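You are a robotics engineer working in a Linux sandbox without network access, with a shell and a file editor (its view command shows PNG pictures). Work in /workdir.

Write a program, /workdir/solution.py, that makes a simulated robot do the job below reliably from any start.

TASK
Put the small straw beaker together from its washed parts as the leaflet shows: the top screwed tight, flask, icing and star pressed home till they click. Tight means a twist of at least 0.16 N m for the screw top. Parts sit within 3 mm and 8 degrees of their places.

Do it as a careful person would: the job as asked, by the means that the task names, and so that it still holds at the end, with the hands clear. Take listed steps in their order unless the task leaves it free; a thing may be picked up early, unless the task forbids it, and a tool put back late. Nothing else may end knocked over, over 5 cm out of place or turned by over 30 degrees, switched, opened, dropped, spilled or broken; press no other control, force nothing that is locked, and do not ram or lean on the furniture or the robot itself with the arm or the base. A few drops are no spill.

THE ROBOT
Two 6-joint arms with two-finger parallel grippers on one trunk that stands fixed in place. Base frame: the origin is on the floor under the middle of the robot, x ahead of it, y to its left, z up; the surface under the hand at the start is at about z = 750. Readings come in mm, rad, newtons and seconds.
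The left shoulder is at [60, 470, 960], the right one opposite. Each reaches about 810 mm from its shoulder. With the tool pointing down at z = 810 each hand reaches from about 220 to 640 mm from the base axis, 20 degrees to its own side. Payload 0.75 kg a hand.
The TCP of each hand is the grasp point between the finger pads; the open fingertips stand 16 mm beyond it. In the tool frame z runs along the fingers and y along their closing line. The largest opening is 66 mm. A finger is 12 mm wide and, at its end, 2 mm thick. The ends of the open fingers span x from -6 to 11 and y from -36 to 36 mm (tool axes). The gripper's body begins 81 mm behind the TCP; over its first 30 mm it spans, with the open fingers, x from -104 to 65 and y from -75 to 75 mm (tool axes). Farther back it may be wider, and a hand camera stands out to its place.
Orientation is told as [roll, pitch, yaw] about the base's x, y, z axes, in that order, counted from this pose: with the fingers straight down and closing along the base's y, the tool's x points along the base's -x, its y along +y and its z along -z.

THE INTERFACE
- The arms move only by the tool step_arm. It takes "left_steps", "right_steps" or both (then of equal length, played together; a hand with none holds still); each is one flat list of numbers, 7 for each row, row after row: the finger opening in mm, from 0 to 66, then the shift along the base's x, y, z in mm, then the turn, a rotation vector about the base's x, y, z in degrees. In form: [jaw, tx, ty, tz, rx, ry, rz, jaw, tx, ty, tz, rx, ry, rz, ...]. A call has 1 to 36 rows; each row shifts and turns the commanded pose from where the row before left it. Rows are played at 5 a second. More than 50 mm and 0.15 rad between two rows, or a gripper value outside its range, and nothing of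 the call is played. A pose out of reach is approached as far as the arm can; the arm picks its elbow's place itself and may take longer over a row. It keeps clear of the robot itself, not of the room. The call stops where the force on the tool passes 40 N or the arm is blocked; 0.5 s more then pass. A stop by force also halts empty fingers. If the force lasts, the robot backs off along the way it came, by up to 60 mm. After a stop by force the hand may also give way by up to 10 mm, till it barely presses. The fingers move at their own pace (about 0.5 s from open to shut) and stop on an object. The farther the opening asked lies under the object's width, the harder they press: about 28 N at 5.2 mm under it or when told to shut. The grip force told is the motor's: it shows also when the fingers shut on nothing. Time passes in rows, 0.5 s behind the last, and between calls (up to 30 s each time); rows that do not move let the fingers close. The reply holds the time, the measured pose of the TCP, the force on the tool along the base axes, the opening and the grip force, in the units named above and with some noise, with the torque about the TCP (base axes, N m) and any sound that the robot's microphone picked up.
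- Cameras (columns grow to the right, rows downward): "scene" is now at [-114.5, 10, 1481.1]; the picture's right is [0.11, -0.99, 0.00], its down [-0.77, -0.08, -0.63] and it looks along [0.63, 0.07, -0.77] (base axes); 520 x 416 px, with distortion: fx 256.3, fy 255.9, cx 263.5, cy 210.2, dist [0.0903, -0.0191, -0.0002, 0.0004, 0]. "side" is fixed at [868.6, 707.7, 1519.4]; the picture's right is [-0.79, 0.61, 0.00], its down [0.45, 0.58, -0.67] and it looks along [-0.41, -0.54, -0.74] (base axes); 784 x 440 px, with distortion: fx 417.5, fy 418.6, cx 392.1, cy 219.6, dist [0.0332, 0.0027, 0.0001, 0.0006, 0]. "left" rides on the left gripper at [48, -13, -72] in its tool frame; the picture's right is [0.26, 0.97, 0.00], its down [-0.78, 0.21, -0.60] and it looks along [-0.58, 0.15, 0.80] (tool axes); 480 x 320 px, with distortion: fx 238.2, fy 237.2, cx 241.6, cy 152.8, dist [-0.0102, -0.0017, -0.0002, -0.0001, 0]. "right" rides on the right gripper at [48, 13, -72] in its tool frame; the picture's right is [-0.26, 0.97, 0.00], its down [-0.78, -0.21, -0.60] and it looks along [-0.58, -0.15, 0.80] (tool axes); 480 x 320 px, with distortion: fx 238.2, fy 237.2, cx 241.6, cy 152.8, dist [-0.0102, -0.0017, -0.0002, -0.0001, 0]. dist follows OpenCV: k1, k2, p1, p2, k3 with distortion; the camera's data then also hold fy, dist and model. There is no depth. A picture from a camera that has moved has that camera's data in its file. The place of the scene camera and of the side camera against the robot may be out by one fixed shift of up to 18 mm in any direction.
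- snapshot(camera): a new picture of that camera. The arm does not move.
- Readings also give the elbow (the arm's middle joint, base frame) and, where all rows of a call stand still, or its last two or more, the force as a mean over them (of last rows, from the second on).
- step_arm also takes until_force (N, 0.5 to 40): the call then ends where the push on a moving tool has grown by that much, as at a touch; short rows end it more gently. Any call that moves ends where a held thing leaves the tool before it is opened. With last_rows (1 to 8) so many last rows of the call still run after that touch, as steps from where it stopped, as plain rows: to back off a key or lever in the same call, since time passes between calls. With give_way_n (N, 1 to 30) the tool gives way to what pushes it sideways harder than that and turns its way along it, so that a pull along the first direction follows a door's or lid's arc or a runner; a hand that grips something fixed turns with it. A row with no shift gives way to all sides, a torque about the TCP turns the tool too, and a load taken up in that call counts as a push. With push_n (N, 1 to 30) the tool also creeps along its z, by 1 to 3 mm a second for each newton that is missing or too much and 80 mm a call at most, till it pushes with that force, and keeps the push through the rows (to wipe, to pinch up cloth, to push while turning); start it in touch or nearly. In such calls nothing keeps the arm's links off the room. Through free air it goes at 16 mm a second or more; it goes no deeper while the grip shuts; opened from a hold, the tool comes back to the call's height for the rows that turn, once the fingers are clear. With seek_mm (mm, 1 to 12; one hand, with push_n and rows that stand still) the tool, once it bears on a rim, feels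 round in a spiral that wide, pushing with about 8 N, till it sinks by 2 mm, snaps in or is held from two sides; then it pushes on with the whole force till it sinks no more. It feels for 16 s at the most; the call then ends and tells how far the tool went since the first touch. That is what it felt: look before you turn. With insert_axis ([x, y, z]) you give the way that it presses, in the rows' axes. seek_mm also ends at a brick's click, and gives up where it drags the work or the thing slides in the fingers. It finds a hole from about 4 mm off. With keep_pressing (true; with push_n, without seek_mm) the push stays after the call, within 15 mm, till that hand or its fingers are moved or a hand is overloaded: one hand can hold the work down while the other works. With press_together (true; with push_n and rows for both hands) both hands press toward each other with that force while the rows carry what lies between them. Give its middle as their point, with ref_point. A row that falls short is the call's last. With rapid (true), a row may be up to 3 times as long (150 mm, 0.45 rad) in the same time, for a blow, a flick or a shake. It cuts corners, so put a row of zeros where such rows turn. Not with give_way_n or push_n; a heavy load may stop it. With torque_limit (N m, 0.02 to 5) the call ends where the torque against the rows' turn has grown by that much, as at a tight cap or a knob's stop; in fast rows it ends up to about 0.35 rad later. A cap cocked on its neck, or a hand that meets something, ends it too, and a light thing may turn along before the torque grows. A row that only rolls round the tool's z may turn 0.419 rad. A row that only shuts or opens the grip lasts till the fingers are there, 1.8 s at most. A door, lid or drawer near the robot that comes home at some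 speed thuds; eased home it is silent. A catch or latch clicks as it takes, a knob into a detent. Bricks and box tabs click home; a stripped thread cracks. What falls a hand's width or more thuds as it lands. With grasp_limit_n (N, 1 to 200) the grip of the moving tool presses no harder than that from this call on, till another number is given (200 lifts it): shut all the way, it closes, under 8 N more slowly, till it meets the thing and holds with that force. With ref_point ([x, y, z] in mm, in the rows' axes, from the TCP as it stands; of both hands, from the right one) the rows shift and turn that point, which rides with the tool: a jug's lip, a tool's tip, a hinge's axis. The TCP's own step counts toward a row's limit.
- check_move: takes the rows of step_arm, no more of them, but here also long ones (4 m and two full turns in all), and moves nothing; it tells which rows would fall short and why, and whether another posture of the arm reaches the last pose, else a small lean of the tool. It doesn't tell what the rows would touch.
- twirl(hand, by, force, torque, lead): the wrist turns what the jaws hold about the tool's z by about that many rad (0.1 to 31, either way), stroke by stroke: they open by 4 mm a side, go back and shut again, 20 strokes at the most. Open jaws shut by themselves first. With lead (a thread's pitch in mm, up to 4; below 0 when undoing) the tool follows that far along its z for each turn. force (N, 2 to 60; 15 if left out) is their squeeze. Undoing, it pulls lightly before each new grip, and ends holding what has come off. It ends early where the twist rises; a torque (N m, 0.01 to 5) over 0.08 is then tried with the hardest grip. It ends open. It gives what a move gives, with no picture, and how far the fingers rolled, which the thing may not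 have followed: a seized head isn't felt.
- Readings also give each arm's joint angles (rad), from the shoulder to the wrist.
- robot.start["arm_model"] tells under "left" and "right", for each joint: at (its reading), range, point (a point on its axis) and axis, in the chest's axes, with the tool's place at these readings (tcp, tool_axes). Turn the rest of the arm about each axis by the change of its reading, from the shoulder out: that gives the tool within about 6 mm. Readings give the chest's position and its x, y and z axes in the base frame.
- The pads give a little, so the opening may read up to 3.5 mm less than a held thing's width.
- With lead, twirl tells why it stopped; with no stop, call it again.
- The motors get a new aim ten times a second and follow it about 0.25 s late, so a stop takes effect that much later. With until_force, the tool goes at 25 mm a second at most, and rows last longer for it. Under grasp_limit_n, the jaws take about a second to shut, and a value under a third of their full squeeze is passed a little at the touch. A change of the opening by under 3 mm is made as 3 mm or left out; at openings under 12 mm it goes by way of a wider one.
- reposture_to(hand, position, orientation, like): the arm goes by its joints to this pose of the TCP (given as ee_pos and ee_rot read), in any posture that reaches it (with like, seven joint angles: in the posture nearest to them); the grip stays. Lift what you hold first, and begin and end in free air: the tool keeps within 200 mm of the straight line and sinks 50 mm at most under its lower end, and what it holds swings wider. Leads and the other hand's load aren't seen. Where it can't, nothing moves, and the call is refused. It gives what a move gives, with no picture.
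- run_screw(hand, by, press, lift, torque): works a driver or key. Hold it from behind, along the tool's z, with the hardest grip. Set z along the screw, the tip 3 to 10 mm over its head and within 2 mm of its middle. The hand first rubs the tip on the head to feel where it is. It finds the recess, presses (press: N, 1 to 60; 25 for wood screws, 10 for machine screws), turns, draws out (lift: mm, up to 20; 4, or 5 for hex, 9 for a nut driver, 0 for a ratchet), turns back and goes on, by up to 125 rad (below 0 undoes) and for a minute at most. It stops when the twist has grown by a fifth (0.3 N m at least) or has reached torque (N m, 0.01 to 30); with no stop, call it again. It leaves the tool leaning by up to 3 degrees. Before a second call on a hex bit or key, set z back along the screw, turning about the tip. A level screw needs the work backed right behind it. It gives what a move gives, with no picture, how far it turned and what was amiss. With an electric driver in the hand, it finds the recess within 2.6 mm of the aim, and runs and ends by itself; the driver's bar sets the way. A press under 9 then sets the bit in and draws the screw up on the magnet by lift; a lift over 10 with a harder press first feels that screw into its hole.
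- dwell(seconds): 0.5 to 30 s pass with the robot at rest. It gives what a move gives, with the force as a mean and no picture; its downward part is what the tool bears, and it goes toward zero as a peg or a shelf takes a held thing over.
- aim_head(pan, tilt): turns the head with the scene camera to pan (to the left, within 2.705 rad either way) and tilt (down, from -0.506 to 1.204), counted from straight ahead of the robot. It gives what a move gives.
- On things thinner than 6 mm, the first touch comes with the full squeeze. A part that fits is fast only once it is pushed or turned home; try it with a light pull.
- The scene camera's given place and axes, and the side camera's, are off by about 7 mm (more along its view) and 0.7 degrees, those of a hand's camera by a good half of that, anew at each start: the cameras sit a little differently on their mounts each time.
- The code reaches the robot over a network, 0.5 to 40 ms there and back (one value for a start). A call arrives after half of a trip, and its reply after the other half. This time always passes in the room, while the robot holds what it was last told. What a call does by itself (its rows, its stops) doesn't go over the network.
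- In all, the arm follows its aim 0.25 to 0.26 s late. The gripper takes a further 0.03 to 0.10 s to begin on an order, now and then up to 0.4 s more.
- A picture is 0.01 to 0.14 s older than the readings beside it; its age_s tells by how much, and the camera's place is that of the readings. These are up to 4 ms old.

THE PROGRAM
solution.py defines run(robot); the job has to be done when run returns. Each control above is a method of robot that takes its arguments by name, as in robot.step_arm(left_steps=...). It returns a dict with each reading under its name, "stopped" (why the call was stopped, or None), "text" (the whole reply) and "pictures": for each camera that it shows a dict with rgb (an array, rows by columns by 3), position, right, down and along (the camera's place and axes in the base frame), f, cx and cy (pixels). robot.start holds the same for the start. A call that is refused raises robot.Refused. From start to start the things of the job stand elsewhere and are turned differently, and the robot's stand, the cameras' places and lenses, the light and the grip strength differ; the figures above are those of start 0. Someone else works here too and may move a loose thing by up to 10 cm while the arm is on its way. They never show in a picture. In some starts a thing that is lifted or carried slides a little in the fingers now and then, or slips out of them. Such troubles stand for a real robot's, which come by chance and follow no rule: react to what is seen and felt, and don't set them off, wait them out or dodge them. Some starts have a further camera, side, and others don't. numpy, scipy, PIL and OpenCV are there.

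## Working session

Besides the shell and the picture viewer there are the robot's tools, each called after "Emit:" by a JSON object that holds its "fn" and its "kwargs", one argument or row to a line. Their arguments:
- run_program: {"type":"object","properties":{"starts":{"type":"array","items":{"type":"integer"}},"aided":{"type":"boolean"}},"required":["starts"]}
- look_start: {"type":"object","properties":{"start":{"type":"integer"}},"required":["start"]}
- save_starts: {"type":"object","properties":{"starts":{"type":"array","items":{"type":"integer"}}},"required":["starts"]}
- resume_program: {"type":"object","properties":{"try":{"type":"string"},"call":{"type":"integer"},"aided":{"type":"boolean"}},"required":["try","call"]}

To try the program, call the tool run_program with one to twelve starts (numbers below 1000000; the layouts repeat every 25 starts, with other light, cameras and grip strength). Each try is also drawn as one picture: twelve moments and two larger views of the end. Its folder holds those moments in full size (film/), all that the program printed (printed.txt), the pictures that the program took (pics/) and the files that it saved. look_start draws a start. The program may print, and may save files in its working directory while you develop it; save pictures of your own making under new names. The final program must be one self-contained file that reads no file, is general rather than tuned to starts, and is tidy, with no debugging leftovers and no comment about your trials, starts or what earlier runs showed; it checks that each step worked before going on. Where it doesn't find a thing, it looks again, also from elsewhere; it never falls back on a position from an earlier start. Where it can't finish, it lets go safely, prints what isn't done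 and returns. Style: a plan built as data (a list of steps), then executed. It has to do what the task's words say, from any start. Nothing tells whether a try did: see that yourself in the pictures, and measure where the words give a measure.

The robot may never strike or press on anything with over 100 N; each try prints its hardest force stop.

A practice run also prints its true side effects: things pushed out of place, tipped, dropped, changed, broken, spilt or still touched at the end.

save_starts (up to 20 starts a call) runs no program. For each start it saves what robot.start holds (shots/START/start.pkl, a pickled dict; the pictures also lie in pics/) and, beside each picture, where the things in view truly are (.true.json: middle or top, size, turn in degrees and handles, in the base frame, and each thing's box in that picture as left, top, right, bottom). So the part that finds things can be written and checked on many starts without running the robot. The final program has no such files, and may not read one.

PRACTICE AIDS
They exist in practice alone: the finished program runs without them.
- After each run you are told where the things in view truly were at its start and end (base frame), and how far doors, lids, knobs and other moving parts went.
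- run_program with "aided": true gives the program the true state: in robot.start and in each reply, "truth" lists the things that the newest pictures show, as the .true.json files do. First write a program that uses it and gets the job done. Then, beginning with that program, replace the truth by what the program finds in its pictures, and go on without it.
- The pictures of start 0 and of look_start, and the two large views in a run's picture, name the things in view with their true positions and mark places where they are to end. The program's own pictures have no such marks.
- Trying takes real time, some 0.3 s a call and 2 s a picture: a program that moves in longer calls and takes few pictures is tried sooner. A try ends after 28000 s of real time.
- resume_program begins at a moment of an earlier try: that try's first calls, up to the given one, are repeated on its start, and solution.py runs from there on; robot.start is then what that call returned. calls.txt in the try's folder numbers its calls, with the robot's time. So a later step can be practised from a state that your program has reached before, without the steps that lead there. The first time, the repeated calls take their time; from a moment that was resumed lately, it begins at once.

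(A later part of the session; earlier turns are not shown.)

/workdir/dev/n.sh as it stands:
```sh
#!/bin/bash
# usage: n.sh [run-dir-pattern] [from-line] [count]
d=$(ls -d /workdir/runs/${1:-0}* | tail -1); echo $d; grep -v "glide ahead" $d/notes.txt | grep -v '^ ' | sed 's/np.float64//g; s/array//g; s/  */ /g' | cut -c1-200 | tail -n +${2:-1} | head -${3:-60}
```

```bash
cd /workdir; dev/n.sh 038_start101 1 80; dev/n.sh 038_start102; dev/n.sh 038_start104
```

```text
/workdir/runs/038_start101
40 landmark band 6 of 8 [6, 5, 4, 3, 2, 1]
40 landmark top 3 of 5 [6, 3, 1]
40 landmark icing 2 of 3 [5, 2]
40 landmark sieve 4 of 4 [5, 4, 3, 2]
40 landmark seal 3 of 3 [8, 1, 0]
40 board [556.05557782 -62.88078377 790.56623198] 0.50
40 leaflet [741.74628476 267.00520357 884.84411631] 0.79
40 guess band share 0.82 support 0.90 at [500. 456. 766.] axis [-0. -0. 1.]
40 guess band share 0.62 support 0.30 at [497. 448. 780.] axis [ 0.35 0.94 -0. ]
40 guess band share 0.58 support 0.26 at [498. 449. 780.] axis [-0.26 -0.97 0. ]
40 guess top share 0.78 support 0.39 at [403. 273. 777.] axis [ 0.83 -0.55 0. ]
40 guess top share 0.78 support 0.27 at [400. 278. 771.] axis [-0.42 -0.02 -0.91]
40 guess top share 0.76 support 0.79 at [406. 280. 769.] axis [-0. 0. 1.]
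40 guess top share 0.73 support 0.19 at [396. 280. 777.] axis [-0.79 0.62 0. ]
40 guess top share 0.69 support 0.35 at [398. 278. 771.] axis [ 0.41 0.08 -0.91]
40 guess icing share 0.75 support 0.60 at [384. 664. 759.] axis [ 0. -0. 1.]
40 guess icing share 0.66 support 0.52 at [380. 663. 759.] axis [-0. -0. -1.]
40 guess icing share 0.75 support 0.62 at [384. 664. 759.] axis [ 0.01 -0.02 1. ]
40 guess sieve share 0.77 support 0.64 at [603. 363. 801.] axis [ 0. -0. -1.]
40 guess sieve share 0.74 support 0.90 at [602. 364. 800.] axis [-0. 0. 1.]
40 guess sieve share 0.65 support 0.27 at [627. 388. 768.] axis [-0.69 -0.72 0.05]
40 guess sieve share 0.57 support 0.33 at [626. 390. 768.] axis [0.67 0.74 0.05]
40 guess collar share 0.51 support 0.82 at [ 522. -238. 786.] axis [-0.02 -0.09 1. ]
40 guess collar share 0.36 support 0.29 at [ 522. -238. 783.] axis [ 0.02 0.16 -0.99]
40 guess star share 0.66 support 0.46 at [344. 185. 757.] axis [-0.81 -0.58 -0.05]
40 guess star share 0.55 support 0.18 at [338. 177. 757.] axis [ 0.79 0.61 -0.05]
40 guess star share 0.66 support 0.57 at [345. 185. 754.] axis [-0.83 -0.56 -0.07]
40 guess star share 0.66 support 0.60 at [345. 185. 754.] axis [-0.81 -0.58 -0.07]
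40 guess flask share 0.88 support 0.83 at [679. 635. 776.] axis [ 0.22 0.98 -0. ]
40 guess flask share 0.84 support 0.68 at [678. 633. 776.] axis [-0.21 -0.98 -0. ]
40 guess boot share 0.48 support 0.84 at [473. 185. 767.] axis [-0. -0. 1.]
40 survey board 0.76 leaflet 0.00 seal 0.80 loop 0.76 straw 0.91 band 0.95 top 0.91 icing 0.78 sieve 0.95 collar 0.91 star 0.72 flask 0.87 boot 0.93
40 == boot call 26 cpu 26
40 pick boot left cost 0.9 direct True lean 0 open 32 tool z [ 0. 0. -1.] q [32. 41. 82. -1. 57. 36.]
70 m015 0.00 boot at [473.8 184.5 749.7] tilt 0.2 d [0. 0. 0.] [0. 0. 0.] sq 0.00 true-est [ 0.2 -1.5 -0.4] tilt 0
70 guess boot share 0.64 support 0.75 at [473. 185. 769.] axis [-0. 0. 1.]
80 shut 0.0 force 6.4 at ((0.14851557836841922), ([-0.00912104, 0.47579899, -0.00139631]))
80 SETBACK boot: the fingers missed
80 == setback38 call 38 cpu 28
87 pick boot left cost 0.9 direct True lean 0 open 32 tool z [ 0. -0. -1.] q [32. 40. 83. -1. 57. 37.]
90 m016 0.00 boot at [472.7 184.8 750.9] tilt 0.4 d [0. 0. 0.] [0. 0. 0.] sq 0.00 true-est [ 42.3 -66.9 -1.5] tilt 0
90 guess boot share 0.47 support 0.67 at [514. 119. 768.] axis [0. 0. 1.]
90 pick boot left cost 1.1 direct True lean 10 open 32 tool z [ 0.17 -0.01 -0.98] q [37. 48. 68. -8. 56. 41.]
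92 m017 0.00 boot at [514. 119. 750.1] tilt 0.1 d [0. 0. 0.] [0. 0. 0.] sq 0.00 true-est [ 1. -1. -0.7] tilt 0
92 guess boot share 0.60 support 0.57 at [515. 119. 768.] axis [ 0. -0. 1.]
92 guess boot share 0.19 support 0.16 at [560. 159. 768.] axis [ 0. -0. 1.]
92 guess boot share 0.60 support 0.69 at [516. 118. 767.] axis [-0.04 -0.01 1. ]
104 shut 6.2 force 20.3 at ((-2.992607558292163), ([ 1.17438964, -2.99434343, 0.16280423]))
109 m018 0.58 boot at [511.4 123.7 793.1] tilt 1.3 d [-0.5 2.6 0.3] [-1.8 -0.4 -0.3] sq 0.20 true-est [ 2.6 -1.4 -2.7] tilt 2
117 m019 0.72 boot at [ 3.042e+02 -5.000e-01 7.992e+02] tilt 0.9 d [-0. 0. 0.2] [0.2 0.1 0.7] sq 0.22 true-est [ 3. -2.7 -2.9] tilt 1
126 met at 4.0 push 6.7 free 0.6
133 m020 0.72 boot at [ 3.018e+02 -7.000e-01 7.498e+02] tilt 1.3 d [ 1.7 -0.6 -0.2] [1.2 0.5 0. ] sq 0.00 true-est [ 2. -2. -0.4] tilt 0
133 misfit boot [-0.2 0. 1.3 0. ]
133 == flask call 88 cpu 40
133 pick flask left cost 12.5 direct True lean 90 open 60 tool z [ 0.33 -0.08 -0.94] q [-19. 64. 40. 11. 60. 57.]
143 m021 0.68 flask at [664.6 568.8 776.8] tilt 90.4 d [-0.1 -1.2 0.4] [-0.2 -0. -0.1] sq -0.00 true-est [-2.5 -2.6 -0.3] tilt 90
152 shut 48.7 force 32.7 at ((-0.21593428280924415), ([-0.46903374, 0.1594912 , -0.11232905]))
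157 m022 0.69 flask at [661.5 569.3 808.9] tilt 93.8 d [0.6 0.3 0.6] [ 0.3 0.6 -0.2] sq -0.00 true-est [-1.3 -5.2 -1.6] tilt 91
180 m025 0.66 flask at [302.3 -4.3 798.1] tilt 2.4 d [ 2.5 -0.9 0.2] [-2.2 -1.1 2. ] sq -0.00 true-est [ 4.5 0.1 -2.5] tilt 4
180 m025 0.78 boot at [301.6 -3.3 748.6] tilt 0.7 d [-0.4 -2.6 -1.4] [-0.2 -0.7 0. ] sq 0.00 true-est [2.6 0.2 0.8] tilt 0
190 met at 6.7 push 9.8 free 0.9
190 flask attempt 0: 5.8 of 30.3 left; [0.6 3.9 0. ]
190 truth boot [304.0, -5.0, 767.0] 0° [750.0, 785.0]; flask [304.0, -5.0, 823.0] 1° [756.0, 891.0]
191 press 3 left 5.7 off [0.6 3.9 0. ] force [ 1.6 -5. 2.8]
192 press 6 left 5.7 off [1. 2.3 0. ] force [ 1.7 -6.5 12.2]
193 press 9 left 5.5 off [1. 2.2 0. ] force [ 2.7 -7.8 14.1]
194 press 12 left 5.4 off [1.5 1.8 0. ] force [ 2.2 -8.1 18.2]
194 >> heard: snap
194 press 15 left 4.7 off [1.4 1.3 0. ] force [ 3.3 -11.3 20.8]
202 m028 0.57 flask at [ 3.056e+02 -3.000e-01 7.591e+02] tilt 1.3 d [-4.4 -0.6 -0.5] [ 1.3 -1.3 -0.7] sq -0.00 true-est [ 3.1 -1.4 -3.5] tilt 0
202 m028 0.76 boot at [305.2 -1.8 748. ] tilt 0.3 d [ 3.5 1.6 -2. ] [-0.2 -0.3 0. ] sq -0.00 true-est [ 2.9 -1.3 1.3] tilt 0
202 misfit flask [6. 1.5 1.3 0. ]
216 m030 0.83 flask at [307. -3.7 755.8] tilt 0.6 d [-0.8 0. 1.1] [-0.2 -0.9 1.4] sq 0.00 true-est [ 1.7 0.7 -0.3] tilt 0
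216 m030 0.82 boot at [306.7 -3.5 749.7] tilt 0.4 d [ 5. -0.2 -0.3] [ 0.1 -0.4 0. ] sq -0.00 true-est [ 1.4 0.5 -0.3] tilt 0
216 misfit flask [1.1 0.4 0.2 0. ] closer look 0.83
216 == band call 156 cpu 45
216 pick band left cost 0.8 direct True lean 0 open 27 tool z [ 0. 0. -1.] q [-1. 33. 96. -2. 51. 5.]
220 m031 0.00 band at [501.5 456.7 750.3] tilt 0.1 d [0. 0. 0.] [0. 0. 0.] sq 0.00 true-est [-0.5 -1.7 -0.1] tilt 0
220 guess band share 0.81 support 0.90 at [501. 456. 766.] axis [-0. -0. 1.]
220 guess band share 0.63 support 0.16 at [499. 459. 780.] axis [-0.53 -0.85 0. ]
/workdir/runs/038_start102
40 landmark band 5 of 6 [5, 4, 3, 2, 1]
40 landmark top 2 of 3 [6, 1]
40 landmark icing 2 of 2 [5, 1]
40 landmark sieve 4 of 6 [6, 4, 3, 2]
40 landmark seal 2 of 2 [1, 0]
40 board [486.78002249 -79.8523952 791.66806733] 0.48
40 leaflet [696.81557445 265.05930078 884.09915236] 0.67
40 guess band share 0.72 support 0.77 at [501. 470. 766.] axis [ 0. -0. 1.]
40 guess band share 0.63 support 0.17 at [499. 474. 780.] axis [-0.98 -0.21 0. ]
40 guess band share 0.62 support 0.16 at [494. 471. 780.] axis [0.93 0.37 0. ]
40 guess top share 0.74 support 0.26 at [449. 175. 771.] axis [-0.3 -0.3 -0.91]
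40 guess top share 0.72 support 0.72 at [454. 181. 769.] axis [-0. 0. 1.]
40 guess top share 0.70 support 0.25 at [450. 173. 777.] axis [ 0.47 0.88 -0. ]
40 guess top share 0.67 support 0.25 at [438. 176. 777.] axis [-0.65 -0.76 0. ]
40 guess top share 0.60 support 0.23 at [451. 172. 771.] axis [ 0.31 0.29 -0.91]
40 guess icing share 0.54 support 0.32 at [463. 571. 759.] axis [ 0. -0. -1.]
40 guess icing share 0.53 support 0.48 at [468. 571. 759.] axis [-0. -0. 1.]
40 guess icing share 0.14 support 0.07 at [701. 325. 759.] axis [ 0. -0. 1.]
40 guess icing share 0.53 support 0.50 at [468. 571. 759.] axis [-0.02 -0.02 1. ]
40 guess icing share 0.53 support 0.52 at [468. 577. 755.] axis [-0.18 0.53 0.83]
40 guess icing share 0.53 support 0.50 at [467. 577. 754.] axis [-0.31 0.56 0.77]
40 guess icing share 0.53 support 0.44 at [466. 575. 756.] axis [-0.37 0.42 0.83]
40 guess icing share 0.53 support 0.50 at [467. 576. 755.] axis [-0.34 0.58 0.74]
40 guess icing share 0.53 support 0.51 at [468. 577. 754.] axis [-0.21 0.55 0.81]
40 guess icing share 0.53 support 0.41 at [465. 574. 756.] axis [-0.45 0.4 0.8 ]
40 guess icing share 0.53 support 0.49 at [468. 577. 755.] axis [-0.21 0.55 0.81]
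40 guess icing share 0.53 support 0.53 at [466. 576. 755.] axis [-0.4 0.59 0.7 ]
40 guess icing share 0.53 support 0.44 at [465. 575. 755.] axis [-0.41 0.57 0.71]
40 guess icing share 0.53 support 0.51 at [466. 575. 756.] axis [-0.39 0.57 0.72]
40 guess icing share 0.53 support 0.47 at [465. 576. 754.] axis [-0.52 0.65 0.55]
40 guess icing share 0.53 support 0.44 at [465. 575. 754.] axis [-0.5 0.61 0.61]
40 guess icing share 0.53 support 0.49 at [466. 576. 756.] axis [-0.38 0.6 0.7 ]
40 guess icing share 0.53 support 0.42 at [465. 575. 757.] axis [-0.51 0.38 0.77]
40 guess icing share 0.53 support 0.49 at [465. 575. 755.] axis [-0.39 0.57 0.72]
40 guess icing share 0.53 support 0.47 at [465. 576. 754.] axis [-0.43 0.62 0.66]
40 guess icing share 0.53 support 0.47 at [464. 575. 756.] axis [-0.53 0.56 0.63]
40 guess icing share 0.53 support 0.50 at [466. 575. 755.] axis [-0.38 0.57 0.73]
40 guess icing share 0.53 support 0.49 at [467. 575. 756.] axis [-0.32 0.55 0.77]
40 guess icing share 0.53 support 0.43 at [467. 577. 754.] axis [-0.38 0.73 0.57]
40 guess icing share 0.53 support 0.43 at [465. 576. 753.] axis [-0.5 0.64 0.58]
40 guess icing share 0.53 support 0.38 at [467. 577. 755.] axis [-0.23 0.51 0.83]
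40 guess icing share 0.53 support 0.51 at [466. 576. 755.] axis [-0.36 0.55 0.75]
40 guess sieve share 0.73 support 0.83 at [447. 394. 801.] axis [-0. -0. 1.]
40 guess sieve share 0.71 support 0.56 at [447. 395. 801.] axis [ 0. 0. -1.]
40 guess collar share 0.55 support 0.76 at [ 593. -106. 788.] axis [0.07 0.01 1. ]
40 guess star share 0.76 support 0.68 at [529. 27. 766.] axis [ 0.87 -0.49 -0.03]
40 guess star share 0.67 support 0.69 at [529. 27. 765.] axis [ 0.87 -0.49 -0.03]
40 guess star share 0.66 support 0.33 at [525. 30. 765.] axis [-0.85 0.52 0.01]
40 guess star share 0.58 support 0.30 at [540. 29. 756.] axis [-0.77 0.63 0.01]
40 guess flask share 0.68 support 0.70 at [762. 555. 776.] axis [ 0.93 0.36 -0. ]
40 guess flask share 0.68 support 0.59 at [758. 553. 776.] axis [-0.94 -0.33 0. ]
40 guess boot share 0.41 support 0.78 at [512. 291. 768.] axis [-0. -0. 1.]
40 survey board 0.81 leaflet 0.00 seal 0.73 loop 0.72 straw 0.86 band 0.88 top 0.73 icing 0.59 sieve 0.86 collar 0.89 star 0.82 flask 0.74 boot 0.85
40 == boot call 26 cpu 31
40 pick boot left cost 0.9 direct True lean 0 open 32 tool z [ 0. 0. -1.] q [19. 38. 88. 0. 55. 26.]
74 m015 0.00 boot at [512.1 289.8 750.3] tilt 0.1 d [0. 0. 0.] [0. 0. 0.] sq 0.00 true-est [-6. -3.8 -0.9] tilt 0
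74 guess boot share 0.64 support 0.62 at [512. 290. 768.] axis [-0. 0. 1.]
85 shut 6.7 force 16.1 at ((-1.659537921215838), ([ 0.22884075, -0.37397702, 0.00058268]))
91 m016 0.80 boot at [512.2 292.2 796.6] tilt 3.5 d [ 0. 0.1 -0.3] [-0.1 -0.1 -0.7] sq 0.20 true-est [-4.6 -4.2 -1.2] tilt 3
96 m017 0.81 boot at [303.3 -1. 801.4] tilt 0.5 d [ 0. 0. -0.1] [-0.1 -0. -0.3] sq 0.20 true-est [-4.3 -3.2 -1.1] tilt 1
/workdir/runs/038_start104
41 landmark band 3 of 3 [5, 3, 1]
41 landmark top 2 of 2 [6, 1]
41 landmark icing 2 of 3 [5, 4]
41 landmark sieve 3 of 3 [4, 3, 2]
41 landmark seal 2 of 3 [9, 6]
41 board [ 437.41386952 -146.41910343 791.26087875] 0.69
41 leaflet [674.53715934 240.34911903 884.01076294] 0.74
41 guess band share 0.82 support 0.84 at [276. 313. 766.] axis [0. 0. 1.]
41 guess band share 0.74 support 0.26 at [272. 311. 780.] axis [ 0.97 -0.23 0. ]
41 guess band share 0.72 support 0.21 at [280. 309. 780.] axis [-0.98 0.19 0. ]
41 guess top share 0.77 support 0.75 at [314. 134. 769.] axis [-0. -0. 1.]
41 guess top share 0.76 support 0.20 at [318. 136. 777.] axis [ 0.98 -0.21 -0. ]
41 guess top share 0.72 support 0.18 at [313. 124. 777.] axis [-1. 0.04 -0. ]
41 guess top share 0.71 support 0.31 at [311. 134. 771.] axis [ 0.27 -0.33 -0.91]
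41 guess top share 0.68 support 0.29 at [309. 139. 771.] axis [-0.13 0.4 -0.91]
41 guess icing share 0.73 support 0.64 at [460. 485. 759.] axis [-0. -0. 1.]
41 guess icing share 0.64 support 0.38 at [459. 486. 759.] axis [-0. 0. -1.]
41 guess sieve share 0.72 support 0.80 at [405. 398. 800.] axis [ 0. -0. 1.]
41 guess sieve share 0.70 support 0.58 at [405. 399. 801.] axis [-0. 0. -1.]
41 guess sieve share 0.62 support 0.32 at [404. 432. 769.] axis [-0.02 -1. 0.05]
41 guess sieve share 0.51 support 0.24 at [403. 414. 769.] axis [-0.05 1. 0.05]
41 guess collar share 0.62 support 0.65 at [ 631. -187. 783.] axis [-0. 0. 1.]
41 guess star share 0.81 support 0.76 at [441. 67. 757.] axis [-0.4 -0.91 -0.05]
41 guess star share 0.64 support 0.24 at [442. 73. 757.] axis [ 0.2 0.98 -0.05]
41 guess flask share 0.77 support 0.70 at [326. 569. 775.] axis [ 0.37 0.93 -0. ]
41 guess flask share 0.75 support 0.60 at [325. 567. 776.] axis [-0.38 -0.93 0. ]
41 guess flask share 0.67 support 0.31 at [306. 541. 816.] axis [0. 0. 1.]
41 guess boot share 0.45 support 0.74 at [424. 208. 768.] axis [ 0. -0. 1.]
41 survey board 0.82 leaflet 0.00 seal 0.67 loop 0.90 straw 0.88 band 0.88 top 0.90 icing 0.77 sieve 0.85 collar 0.86 star 0.88 flask 0.82 boot 0.81
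41 == boot call 26 cpu 24
41 pick boot left cost 3.0 direct True lean 0 open 32 tool z [-0. 0. -1.] q [33. 34. 96. -2. 53. 16.]
69 m015 0.00 boot at [423.2 206.5 750. ] tilt 0.1 d [0. 0. 0.] [0. 0. 0.] sq 0.00 true-est [-7.2 -2.5 -0.6] tilt 0
69 guess boot share 0.71 support 0.66 at [424. 207. 767.] axis [ 0. -0. 1.]
80 shut 6.5 force 15.7 at ((0.33928705319856634), ([-0.96257415, 0.22584688, 0.00144587]))
84 m016 0.75 boot at [421.7 211. 783.2] tilt 4.4 d [ 0. 0.1 -0.6] [-0.5 -0.3 0.4] sq 0.23 true-est [-7.2 -3.8 1.2] tilt 3
92 m017 0.77 boot at [303. 29.5 800.7] tilt 0.7 d [ 0.1 0. -0.6] [-0.3 -0.1 0.8] sq 0.21 true-est [-6.7 -2.5 -1.4] tilt 1
100 met at 2.6 push 7.0 free 0.7
108 m018 0.74 boot at [300. 28.5 751.5] tilt 0.8 d [-0.8 -0.4 1.5] [0.1 0.8 0. ] sq 0.00 true-est [-5.3 -2.5 -2.2] tilt 0
108 misfit boot [1.5 0. 0.8 0. ]
108 == flask call 67 cpu 32
108 pick flask left cost 2.8 direct True lean 50 open 66.0 tool z [-0.24 -0.6 -0.77] q [-35. 35. 110. 20. 74. 14.]
117 m019 0.92 flask at [301.3 505.2 778.6] tilt 90.2 d [-0.6 -2.1 2.5] [-0.1 0.2 -0.1] sq -0.00 true-est [-6. -3.9 -2.4] tilt 90
126 shut 50.8 force 29.9 at ((-0.47049584027826746), ([-0.20404612, 1.49146653, -0.69131695]))
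130 m020 0.86 flask at [302.1 504.4 823.7] tilt 91.9 d [-0. -0. -0.1] [-0.4 0.1 -0.4] sq -0.00 true-est [-6. -4. -2.5] tilt 90
151 m023 0.71 flask at [297.9 28. 801.6] tilt 1.1 d [ 0.2 -0.1 0.3] [ 0.6 -0.9 0.3] sq -0.00 true-est [-6.1 -2.5 -2. ] tilt 1
151 m023 0.72 boot at [299.6 29.2 751.4] tilt 0.4 d [-0.3 0.7 1.4] [ 0.1 0.4 -0. ] sq -0.00 true-est [-4.7 -3.2 -2.1] tilt 0
168 met at 3.8 push 8.5 free 2.0
168 flask attempt 0: 2.8 of 30.3 left; [0.9 2.2 0. ]
168 truth boot [294.0, 26.0, 767.0] 0° [750.0, 785.0]; flask [294.0, 25.0, 823.0] 0° [756.0, 890.0]
169 press 3 left 2.7 off [0.9 2.2 0. ] force [-2.1 1. 10. ]
170 press 6 left 2.4 off [0.3 1.6 0. ] force [-0.5 -2.7 13.5]
170 press 9 left 2.2 off [-1.2 -0.4 0. ] force [ 0. -2.4 17.8]
171 >> heard: snap
171 press 12 left 1.7 off [-1.9 -1.1 0. ] force [-1.2 -5.4 17.9]
181 m026 0.68 flask at [298.9 26.2 759. ] tilt 0.2 d [-1.6 -0.7 0.5] [-0.7 0.4 -6.7] sq 0.00 true-est [-4.8 -2.3 -3.5] tilt 0
181 m026 0.45 boot at [299.2 29.5 750.8] tilt 0.6 d [-0.3 0.2 0.8] [ 0.6 0.1 -0. ] sq 0.00 true-est [-5.3 -5.3 -1.4] tilt 0
181 misfit flask [3.3 3.3 0.8 0. ]
194 m028 0.62 flask at [299.8 26.8 753.7] tilt 0.6 d [ 0.5 -0. -2.2] [-0.5 0.7 -1.9] sq 0.00 true-est [-6.2 -3.3 1.8] tilt 0
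194 m028 0.74 boot at [300.1 27.4 750.8] tilt 0.2 d [ 0.5 -1.8 0.8] [ 0.2 0. -0. ] sq -0.00 true-est [-6.1 -3.4 -1.5] tilt 0
194 m028 0.75 flask at [300. 27.5 756.9] tilt 0.3 d [ 0.7 0.2 -6.9] [-0.1 0.6 -0.6] sq 0.00 true-est [-6.3 -3.5 -1.4] tilt 0
```

View /workdir/runs/038_start101/film.png

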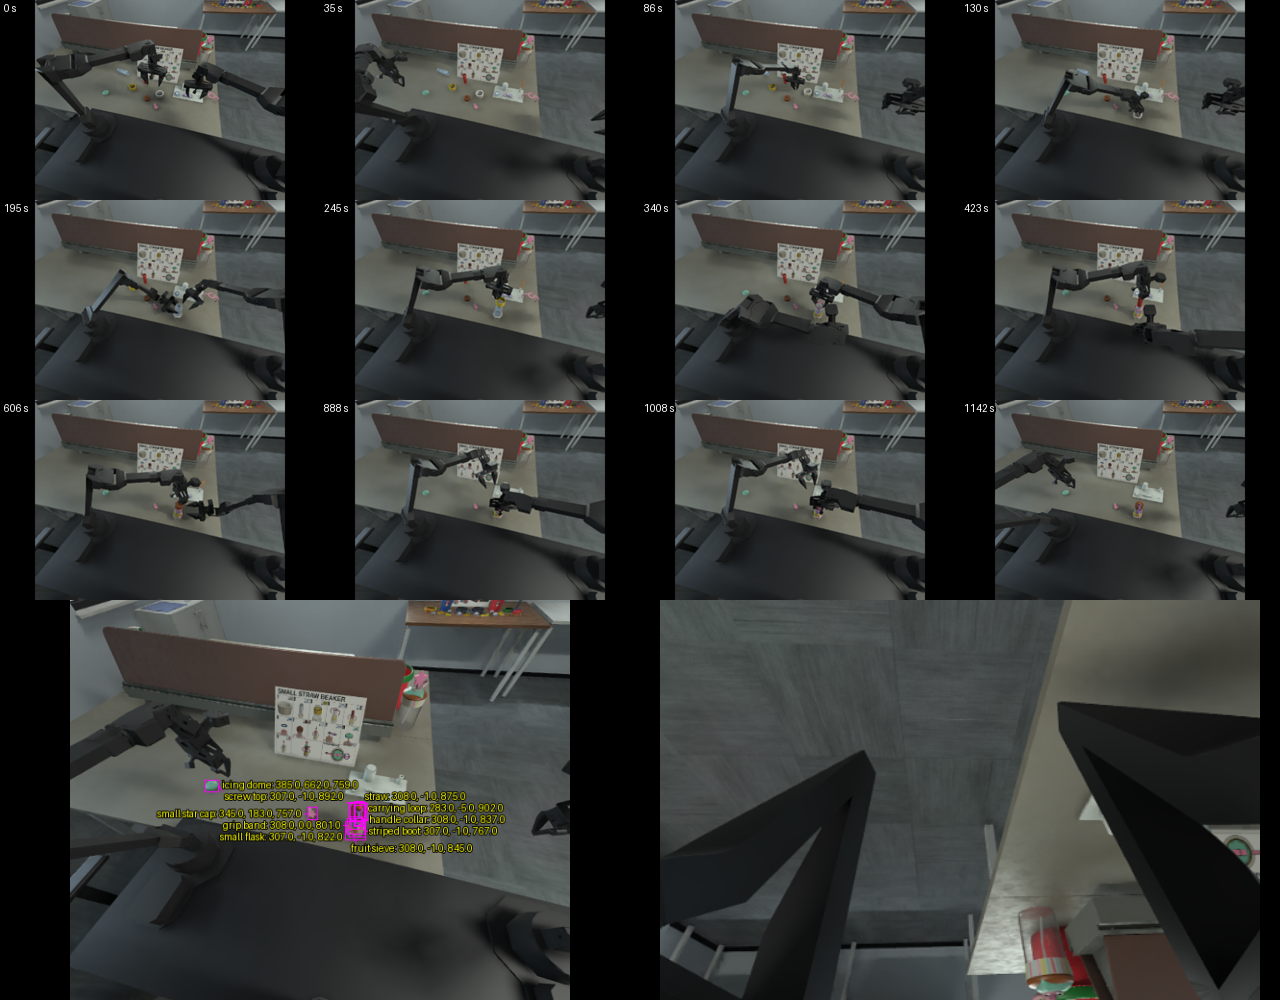

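```bash
cd /workdir; cat > dev/n.sh <<'E'
#!/bin/bash
# usage: n.sh [run-dir-pattern] [from-time] [count] [extra grep -v pattern]
d=$(ls -d /workdir/runs/${1:-0}* | tail -1); echo $d; grep -vE "glide ahead|guess |landmark|  parts |truth |${4:-zzzz}" $d/notes.txt | grep -v '^ ' | awk -v t=${2:-0} '$1>=t' | sed 's/np.float64//g; s/array//g; s/  */ /g' | sed -E 's/([0-9]\.[0-9][0-9])[0-9]+/\1/g' | cut -c1-190 | head -${3:-60}
E
dev/n.sh 038_start101 216 150 " boot at"
```

```text
/workdir/runs/038_start101
216 m030 0.83 flask at [307. -3.7 755.8] tilt 0.6 d [-0.8 0. 1.1] [-0.2 -0.9 1.4] sq 0.00 true-est [ 1.7 0.7 -0.3] tilt 0
216 misfit flask [1.1 0.4 0.2 0. ] closer look 0.83
216 == band call 156 cpu 45
216 pick band left cost 0.8 direct True lean 0 open 27 tool z [ 0. 0. -1.] q [-1. 33. 96. -2. 51. 5.]
220 m031 0.00 band at [501.5 456.7 750.3] tilt 0.1 d [0. 0. 0.] [0. 0. 0.] sq 0.00 true-est [-0.5 -1.7 -0.1] tilt 0
231 shut 2.8 force 20.1 at ((-1.34), ([ 2.59, -0.16, 0.00]))
235 m032 0.98 band at [497.3 457. 794.1] tilt 0.3 d [ 0. 0. -0.] [ 0. 0. -0.1] sq 0.00 true-est [ 0.7 -1.1 -1.9] tilt 1
260 m035 0.96 band at [306.8 -3.6 903.3] tilt 0.4 d [-0. 0. 0.] [-0.1 -0.1 0.3] sq 0.00 true-est [ 2.2 -1.3 0.9] tilt 1
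260 m035 0.79 flask at [305.9 -2.1 755. ] tilt 0.3 d [-0.1 -0.2 0.6] [ 0. 0. -0.9] sq 0.00 true-est [ 2.3 -1.1 0.5] tilt 0
272 band attempt 0: 2.0 of 7.7 left; [ 0.5 -0.2 0. ]
279 m038 0.47 band at [306.1 -2.3 783.3] tilt 0.5 d [ 1.7 -0.1 -3.9] [ 0.3 0.5 -0.2] sq 0.00 true-est [ 1.8 -0.6 1.9] tilt 0
279 m038 0.74 flask at [305.7 -3. 754.5] tilt 0.3 d [ 0.2 -0.3 0.3] [-0. 0. -0.] sq -0.00 true-est [ 2.4 -1.3 1. ] tilt 0
279 misfit band [-1.5 0.7 0.7 0. ]
291 m040 0.44 band at [306.6 -3.4 784.6] tilt 1.3 d [ 0.4 0.8 -1.4] [0.8 0. 3.7] sq -0.00 true-est [1.4 0.8 0.6] tilt 0
291 m040 0.83 flask at [306.5 -4.4 755.6] tilt 0.5 d [-0. -0.2 0.5] [-0. 0. 3.] sq -0.00 true-est [ 1.9 0.7 -0.1] tilt 0
291 m040 0.43 band at [306.7 -3.8 784.7] tilt 1.0 d [ 0.3 0.6 -9.2] [ 0.4 -0. -2.4] sq -0.00 true-est [1.4 1. 0.5] tilt 0
291 m040 0.86 flask at [306.6 -4.4 755.6] tilt 0.5 d [-0. -0.3 0.6] [-0. -0. 2.] sq -0.00 true-est [ 2. 0.6 -0.1] tilt 0
291 m040 0.18 band at [306.5 -4. 800.4] tilt 0.6 d [ 0.4 0.6 -1.5] [-0.1 0.5 -1.9] sq -0.00 true-est [ 1.4 1.1 -15.2] tilt 0
291 m040 0.80 flask at [306.6 -4.3 755.6] tilt 0.5 d [ 0. -0.1 0.6] [-0. -0. 0.9] sq 0.00 true-est [ 2. 0.5 -0.1] tilt 0
291 m040 0.10 band at [306.8 -4. 809.9] tilt 0.3 d [ 0.8 0.7 -0. ] [-0.2 0.3 0.8] sq 0.00 true-est [ 1.1 1.1 -24.7] tilt 0
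291 m040 0.71 flask at [306.5 -4.3 755.6] tilt 0.5 d [-0. -0.2 0.6] [-0. 0. -0.3] sq -0.00 true-est [ 2. 0.6 -0.1] tilt 0
291 m040 0.11 band at [307.3 -4.5 814.7] tilt 1.2 d [ 1.2 0.1 -3.3] [ 0.5 -0.3 -1.3] sq -0.00 true-est [ 0.8 1.8 -29.5] tilt 0
291 m040 0.70 flask at [306.5 -4.2 755.6] tilt 0.5 d [-0. -0.1 0.6] [-0. -0. 0.] sq -0.00 true-est [ 2. 0.5 -0.1] tilt 0
291 m040 0.03 band at [304.8 -5.2 822.8] tilt 0.2 d [-1.1 -0.1 -3.1] [-0.7 0.1 0.7] sq 0.00 true-est [ 3.2 2.1 -37.6] tilt 0
291 m040 0.64 flask at [306.4 -4.2 755.5] tilt 0.5 d [-0.1 0. 0.5] [-0. -0. -0.1] sq 0.00 true-est [ 2.2 0.5 -0. ] tilt 0
291 m040 0.00 band at [305.7 -5.6 834. ] tilt 0.3 d [-0.1 -0.4 0.1] [-0.8 0.5 -0.2] sq 0.00 true-est [ 2.2 2.6 -48.8] tilt 0
291 m040 0.65 flask at [306.5 -4. 755.5] tilt 0.6 d [0. 0. 0.5] [ 0. -0. 0.2] sq -0.00 true-est [2. 0.5 0. ] tilt 0
291 m040 0.00 band at [306.2 -5.2 841.9] tilt 0.8 d [ 0.1 -0. -0.1] [-0. -0.3 0.2] sq 0.00 true-est [ 2. 2.4 -56.7] tilt 0
291 m040 0.70 flask at [306.4 -4. 755.5] tilt 0.6 d [-0.1 0. 0.5] [0. 0. 1.5] sq -0.00 true-est [2.1 0.5 0. ] tilt 0
291 m040 0.00 band at [305.4 -5.2 849.9] tilt 0.9 d [-0.3 0.1 0. ] [ 0.2 0.4 -0.4] sq -0.00 true-est [ 2.6 2.5 -64.7] tilt 0
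291 m040 0.69 flask at [306.5 -4.1 755.4] tilt 0.7 d [ 0. -0. 0.4] [ 0. -0. -0.2] sq 0.00 true-est [2.1 0.6 0.1] tilt 0
291 m040 0.00 band at [305.8 -6.1 857.8] tilt 0.3 d [ 0.1 -0.6 0. ] [-1. -0. 0.] sq 0.00 true-est [ 2.3 3. -72.6] tilt 0
291 m040 0.67 flask at [306.4 -3.9 755.1] tilt 0.7 d [ 0. -0.1 0.2] [-0. -0. -0.1] sq 0.00 true-est [2.2 0.5 0.4] tilt 0
291 m040 0.00 band at [306.5 -5.7 865.2] tilt 1.1 d [ 0.2 -0.3 -0.3] [ 0. -0.5 0. ] sq -0.00 true-est [ 1.6 2.9 -80. ] tilt 0
291 m040 0.60 flask at [306.5 -3.5 754.6] tilt 0.7 d [-0.1 0. -0.1] [ 0. -0. -0.2] sq -0.00 true-est [1.9 0.3 0.9] tilt 0
291 misfit band [-1.3 1.1 1.1 0. ] closer look 0.44
291 == collar call 218 cpu 54
291 pick collar right cost 1.3 direct True lean 0 open 66.0 tool z [ 0.02 0.09 -1. ] q [ 25. 39. 77. 5. 59. -45.]
298 m041 0.00 collar at [ 521.4 -239.4 812.9] tilt 5.3 d [0.2 0.9 0. ] [-0. 0. -0.1] sq 0.00 true-est [ 0.1 0. -0.7] tilt 5
312 shut 54.6 force 13.1 at ((-0.91), ([0.83, 0.48, 0.04]))
316 m042 0.88 collar at [ 516.5 -242.3 858.9] tilt 5.5 d [ 0.1 0. -0.1] [-0.1 0.2 0.1] sq -0.00 true-est [ 2.4 1.7 -1.7] tilt 4
333 m045 0.73 collar at [304.7 -5.1 904.3] tilt 1.4 d [ 0.6 -0. -0.3] [0.3 1.3 0.5] sq 0.00 true-est [ 2. 1.2 -1.1] tilt 2
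333 m045 0.45 band at [306.6 -4.3 784.2] tilt 0.2 d [ 0.2 -0.1 -0.2] [-0. 0. -0.1] sq 0.00 true-est [1.5 1.3 1. ] tilt 0
350 collar attempt 0: -0.3 of 23.5 left; [-0.2 0.1 0. ]
356 m048 0.49 collar at [305.1 -3.6 864.9] tilt 0.8 d [-0.8 -0.1 0.8] [-1.5 1.1 -0.5] sq -0.00 true-est [ 3.2 0.8 -1.6] tilt 0
356 m048 0.38 band at [306.5 -3.5 785.2] tilt 0.5 d [0.3 0. 0. ] [0. 0. 0.2] sq 0.00 true-est [1.7 0.6 0. ] tilt 0
356 misfit collar [0.5 0.4 1.4 0. ]
370 m050 0.50 collar at [305.4 -3.7 865. ] tilt 0.6 d [-0.2 0.7 0.6] [-0.5 -0.3 0. ] sq -0.00 true-est [ 2.4 0.8 -1.7] tilt 0
370 m050 0.48 band at [306.6 -3.8 784.8] tilt 0.5 d [ 0.1 0.3 -0.3] [ 0.1 0. -0.1] sq -0.00 true-est [1.5 0.9 0.4] tilt 0
370 m050 0.49 collar at [305.4 -3.7 865.1] tilt 0.6 d [-0.2 0.7 -7.3] [-0.4 -0.3 0. ] sq -0.00 true-est [ 2.4 0.8 -1.8] tilt 0
370 m050 0.50 band at [306.6 -3.8 784.8] tilt 0.5 d [ 0.1 0.3 -0.3] [ 0.1 0. -1.4] sq 0.00 true-est [1.5 0.9 0.4] tilt 0
370 m050 0.12 collar at [307.2 -7.8 874.4] tilt 2.7 d [ 1.7 -1.8 -6.1] [ 2.3 -0.6 -2.3] sq -0.00 true-est [ 0.4 3.6 -11.1] tilt 0
370 m050 0.49 band at [306.6 -4. 784.9] tilt 0.5 d [ 0.1 0.2 -0.4] [ 0.1 -0. -1.3] sq 0.00 true-est [1.6 1.1 0.3] tilt 0
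370 m050 0.04 collar at [306.4 -5. 889.2] tilt 2.6 d [0.8 0.8 0.7] [ 2.4 -0.4 1.2] sq -0.00 true-est [ 1.4 0.8 -25.9] tilt 0
370 m050 0.47 band at [306.4 -4. 784.9] tilt 0.4 d [-0.1 0.2 -0.4] [ 0.1 0. -0.2] sq 0.00 true-est [1.7 1.1 0.3] tilt 0
370 misfit collar [-0.1 0.8 0.4 0. ] closer look 0.50
370 == sieve call 288 cpu 61
370 pick sieve left cost 0.9 direct True lean 10 open 65 tool z [ 0.18 -0.04 -0.98] q [11. 40. 69. -1. 61. 1.]
376 m051 0.00 sieve at [604.1 364. 750.1] tilt 0.4 d [0. 0. 0.] [0. 0. 0.] sq 0.00 true-est [-0.8 -1.1 0.4] tilt 0
386 shut 39.7 force 10.2 at ((-1.46), ([-2.74, -0.88, -0.27]))
391 m052 0.93 sieve at [605. 362.8 794.5] tilt 1.3 d [ 0. -0. -0.] [-0.1 -0. -0.2] sq 0.00 true-est [ 0.1 -0.9 -2. ] tilt 2
413 m055 0.91 sieve at [304.7 -4.3 903.8] tilt 0.6 d [ 0.1 -0.1 -0. ] [0.2 0.1 0.4] sq 0.00 true-est [ 2.9 -1.3 0.7] tilt 1
413 m055 0.69 collar at [305.6 -1.5 864.4] tilt 0.2 d [-0.2 0.4 0.5] [0. 0. 0.4] sq 0.00 true-est [ 2.3 -1.5 -1.1] tilt 0
437 met at 6.4 push 10.6 free 0.1
437 sieve attempt 0: 5.3 of 95.2 left; [-0.8 3.7 0. ]
443 m058 0.61 sieve at [306.1 -1.5 792.8] tilt 0.5 d [-0.7 3.7 -5.5] [ 1.2 -0.3 0.3] sq 0.00 true-est [ 2.2 -2.1 1.7] tilt 0
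443 m058 0.70 collar at [306.3 -2.5 863.9] tilt 0.4 d [ 0.3 -0.2 0.2] [-0.1 -0. -3.6] sq 0.00 true-est [ 1.6 -0.4 -0.6] tilt 0
443 misfit sieve [-0.2 1.4 0.6 0. ]
443 == seal call 358 cpu 65
443 pick seal left cost 2.3 direct True lean 30 open 27.5 tool z [ 0.36 -0.33 -0.87] q [42. 50. 66. -0. 34. 3.]
447 m059 0.00 seal at [517.4 33.3 771.8] tilt 1.0 d [0. 0. 0.] [0. 0. 0.] sq 0.00 true-est [ 0.6 -0.3 -0.2] tilt 0
459 met at 1.8 push 3.5 free -0.7
462 pinched 2.5 at ((-6.70), ([ 0.04, -0.37, 0. ]))
467 m060 0.93 seal at [520.1 33.4 815.1] tilt 1.0 d [-0.1 -0. 0.2] [-0.1 -0.1 -0.4] sq -0.00 true-est [ 0.8 0.6 -0.5] tilt 1
483 m063 0.93 seal at [306.1 -1. 908.5] tilt 0.7 d [ 0.4 0.2 -0.9] [0. 0.4 0.1] sq -0.00 true-est [ 2.9 -1. 0.1] tilt 1
483 m063 0.39 sieve at [306.3 -2.3 793.7] tilt 0.4 d [-0.2 -0. -0.1] [-0.1 -0. -0.1] sq -0.00 true-est [ 2. -1.7 0.8] tilt 0
507 seal attempt 0: 0.5 of 0.9 left; [-0.4 -0.1 0. ]
514 m066 0.89 seal at [305.5 -3. 890.1] tilt 0.6 d [-0.8 0.6 -0.7] [-0.3 -0.1 -0.2] sq -0.00 true-est [ 1.5 -1.1 1.5] tilt 0
514 m066 0.15 sieve at [307. -4.2 792.5] tilt 0.7 d [-0.3 -0.2 -0.3] [-0. -0. -0.] sq -0.00 true-est [0.6 0. 2. ] tilt 0
514 misfit seal [0. 1. 0.3 0. ]
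514 == top call 440 cpu 68
514 pick top left cost 1.2 direct True lean 10 open 66.0 tool z [ 0.04 -0.17 -0.98] q [ 26. 27. 114. 13. 34. -59.]
522 m067 0.00 top at [407.4 280.4 749.6] tilt 0.0 d [0. 0. 0.] [0. 0. 0.] sq 0.00 true-est [ 0.6 -1.4 0.9] tilt 0
531 shut 53.9 force 17.4 at ((0.16), ([-0.67, 0.74, -0.09]))
537 m068 0.87 top at [404.9 281.3 788.3] tilt 1.1 d [ 0. 0. -0.] [-0.1 0. -0.3] sq -0.00 true-est [ 1.7 -2.2 -1.8] tilt 2
552 m071 0.86 top at [305.7 -1.6 908.8] tilt 1.2 d [-0.3 0.1 0.1] [ 0. 0.7 -0.8] sq -0.00 true-est [ 3. -1. -0.3] tilt 1
552 m071 0.80 seal at [305.5 -2.4 892.2] tilt 0.5 d [-0.2 -0.1 0.1] [-0. -0. -0.1] sq -0.00 true-est [ 1.5 -1.6 -0.6] tilt 0
571 top attempt 0: -0.7 of 17.2 left; [-0.5 -1.4 0. ]
577 m074 0.89 top at [ 3.05e+02 -1.00e-01 8.78e+02] tilt 0.7 d [-0.7 -1.4 0.3] [ 0.6 -0.3 -0. ] sq -0.00 true-est [ 2.2 -1.7 1. ] tilt 0
577 m074 0.00 seal at [ 3.06e+02 -2.00e-01 8.91e+02] tilt 0.4 d [0. 0. 0.] [0. 0. 0.] sq 0.00 true-est [ 2.7 -2.8 0.3] tilt 0
577 misfit top [5.6 0.5 0.7 0. ]
577 screw left holder cost 7.3 z [-0.14 0.99 -0. ] open 66.0
608 m076 0.84 top at [3.04e+02 5.00e-01 8.79e+02] tilt 0.4 d [-0. 0.5 1.2] [-0.8 -0.3 1.9] sq -0.00 true-est [ 3.2 -2.5 -0.3] tilt 0
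608 m076 0.00 seal at [3.05e+02 1.00e-01 8.91e+02] tilt 0.3 d [0. 0. 0.] [0. 0. 0.] sq 0.00 true-est [ 3.7 -3.1 0.2] tilt 0
619 shut 49.6 force 33.1 at ((-0.33), ([-0.88, -0.12, -0.55]))
619 m078 0.74 top at [3.06e+02 4.00e-01 8.80e+02] tilt 0.8 d [-0.2 0.2 -0. ] [-0.7 0.2 -0.7] sq 0.00 true-est [ 3.1 -1.6 -0.7] tilt 1
619 m078 0.00 seal at [3.07e+02 1.00e-01 8.91e+02] tilt 0.6 d [0. 0. 0.] [0. 0. 0.] sq 0.00 true-est [ 3.4 -2.1 -0.2] tilt 1
662 >> fingers rolled: 6.00
662 >> strokes: 4
662 twirled None w 66.0 ((4.87), ([-0.42, 1.41, 0. ]), ([-0.01 , -0.00, -0.30 ])) F [-0.9 3.1 -0.8] [-0.5 -1.4 2.9] q [62. 41. 56. -1. 84. 13.] T [-0.01, -0.03, 0.01]
688 >> fingers rolled: 6.00
688 >> strokes: 4
688 twirled None w 65.7 ((-3.52), ([ 0.51 , -0.69, 0. ]), ([-0.02, 0.00, -0.60])) F [-0.4 -0.5 -0.5] [0.4 0. 2.4] q [63. 41. 57. -1. 83. 31.] T [-0.02, 0.03, -0.01]
722 >> fingers rolled: 2.02
722 >> strokes: 3
722 >> stopped: the twist at the wrist rose to the torque asked for
722 twirled the twist at the wrist rose to the torque asked for w 65.7 ((-22.39), ([0.36, 1.91, 0. ]), ([-0.02, -0.01, 2.02])) F [-0.4 1.6 0.1] [-1.2 1.2 1.9] q [ 63. 42. 60. -2. 79. -119.] 
733 m080 0.84 top at [3.05e+02 2.00e-01 8.72e+02] tilt 1.0 d [ 0.2 -1.1 -7.1] [ 1.4 -0.6 -1.1] sq 0.00 true-est [ 2.3 -2.1 0.2] tilt 0
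733 m080 0.00 seal at [3.05e+02 6.00e-01 8.91e+02] tilt 0.5 d [0. 0. 0.] [0. 0. 0.] sq 0.00 true-est [ 2.8 -2.7 -0.4] tilt 0
733 misfit top [-0.3 0.5 0.9 0. ]
733 == straw call 550 cpu 101
733 pick straw right cost 1.1 direct True lean 20 open 31 tool z [ 0.3 0.16 -0.94] q [31. 45. 54. -0. 59. 2.]
742 m081 0.00 straw at [ 598.8 -159.7 757.3] tilt 0.0 d [0. 0. 0.] [0. 0. 0.] sq 0.00 true-est [0.2 1.7 1.2] tilt 0
757 shut 5.6 force 6.2 at ((-2.84), ([0.82, 1.05, 0.26]))
764 m082 0.91 straw at [ 610.1 -155.3 859.8] tilt 5.9 d [-1.3 -0.2 -0.4] [ 0.4 -2.2 -0.2] sq 0.07 true-est [-3.4 -0. -1. ] tilt 1
786 m085 0.87 straw at [298.2 -6.7 928.6] tilt 4.6 d [ 3. 0.7 -1.4] [-1.1 4.2 -0.5] sq 0.07 true-est [2.1 0.6 1.1] tilt 6
786 m085 0.88 top at [306.3 -0.9 871.6] tilt 0.5 d [-0.3 0.2 -0.4] [-0. 0. 1.] sq 0.00 true-est [ 0.8 -1. 0.9] tilt 0
813 met at 1.6 push 8.3 free 1.9
813 straw attempt 0: 0.7 of 106.5 left; [-2.9 -3.5 0. ]
819 m088 0.85 straw at [308.5 1.5 804.2] tilt 1.4 d [-1.1 -1.6 -1. ] [ 0.6 -0.8 0.3] sq -0.00 true-est [ 0.6 -1.2 1.3] tilt 0
819 m088 0.95 top at [306.1 -1.1 872. ] tilt 0.5 d [-0.3 0.1 -0.4] [-0. -0.1 -0.3] sq -0.00 true-est [1. 0.2 0.5] tilt 0
819 misfit straw [-0.3 3. 0.9 0. ]
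830 m090 0.90 straw at [ 3.05e+02 -4.00e-01 8.05e+02] tilt 0.5 d [ 0.3 -0.8 -0. ] [-0.4 -0.1 0.5] sq -0.00 true-est [ 2.2 -1.2 0.5] tilt 0
830 m090 0.68 top at [3.05e+02 4.00e-01 8.72e+02] tilt 0.4 d [-0.3 0. -0.3] [-0.1 0. -0.5] sq -0.00 true-est [ 2.1 -1.4 -0.1] tilt 0
830 misfit straw [-0.1 1.1 0.7 0. ] closer look 0.90
830 == loop call 638 cpu 107
830 pick loop right cost 1.5 direct True lean 20 open 54 tool z [-0. 0.35 -0.94] q [ 35. 53. 60. 21. 55. -63.]
838 m091 0.00 loop at [516.1 -38.8 772. ] tilt 0.7 d [-0.2 -1.4 -0. ] [-0.1 -0.1 0.2] sq -0.00 true-est [ 1.3 2.8 -0. ] tilt 0
852 shut 29.4 force 7.7 at ((-0.96), ([-1.93, 0.12, 0.03]))
857 m092 0.94 loop at [514.2 -36.9 812.8] tilt 1.0 d [-0. -0. 0.] [ 0.1 -0. -0. ] sq -0.00 true-est [ 1.6 0.9 -1.2] tilt 1
874 m095 0.94 loop at [3.03e+02 1.00e-01 9.62e+02] tilt 0.9 d [ 0.4 0.1 -0.5] [ 0.4 0.2 -0.1] sq 0.00 true-est [3.2 0.5 0.7] tilt 1
874 m095 0.93 straw at [306.2 -1.3 804.8] tilt 0.5 d [ 0.3 0. -0.2] [-0. 0. 0.1] sq -0.00 true-est [2.3 0.6 0.7] tilt 0
908 loop attempt 0: -0.3 of 11.6 left; [ 0.4 -0. 0. ]
915 m098 0.87 loop at [ 3.04e+02 -7.00e-01 8.99e+02] tilt 0.5 d [0.3 0.4 0.6] [ 0.2 -0.5 -0.1] sq 0.00 true-est [2.2 0.6 0.4] tilt 0
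915 m098 0.92 straw at [ 3.05e+02 -7.00e-01 8.04e+02] tilt 0.5 d [-0.2 -0.1 -0.2] [ 0. -0. 0.5] sq 0.00 true-est [3. 0.1 1. ] tilt 0
915 misfit loop [0.3 0.6 0.4 0.1]
915 == icing call 725 cpu 113
915 SETBACK icing: no hand can take the icing to its place
915 == setback725 call 725 cpu 222
946 SETBACK icing: no hand can take the icing to its place
946 == setback727 call 727 cpu 329
978 SETBACK icing: no hand can take the icing to its place
978 == setback729 call 729 cpu 439
1009 SETBACK icing: no hand can take the icing to its place
1009 == setback731 call 731 cpu 546
1041 SETBACK icing: no hand can take the icing to its place
1041 == setback733 call 733 cpu 657
1072 SETBACK icing: no hand can take the icing to its place
1072 == setback735 call 735 cpu 765
1104 SETBACK icing: no hand can take the icing to its place
```

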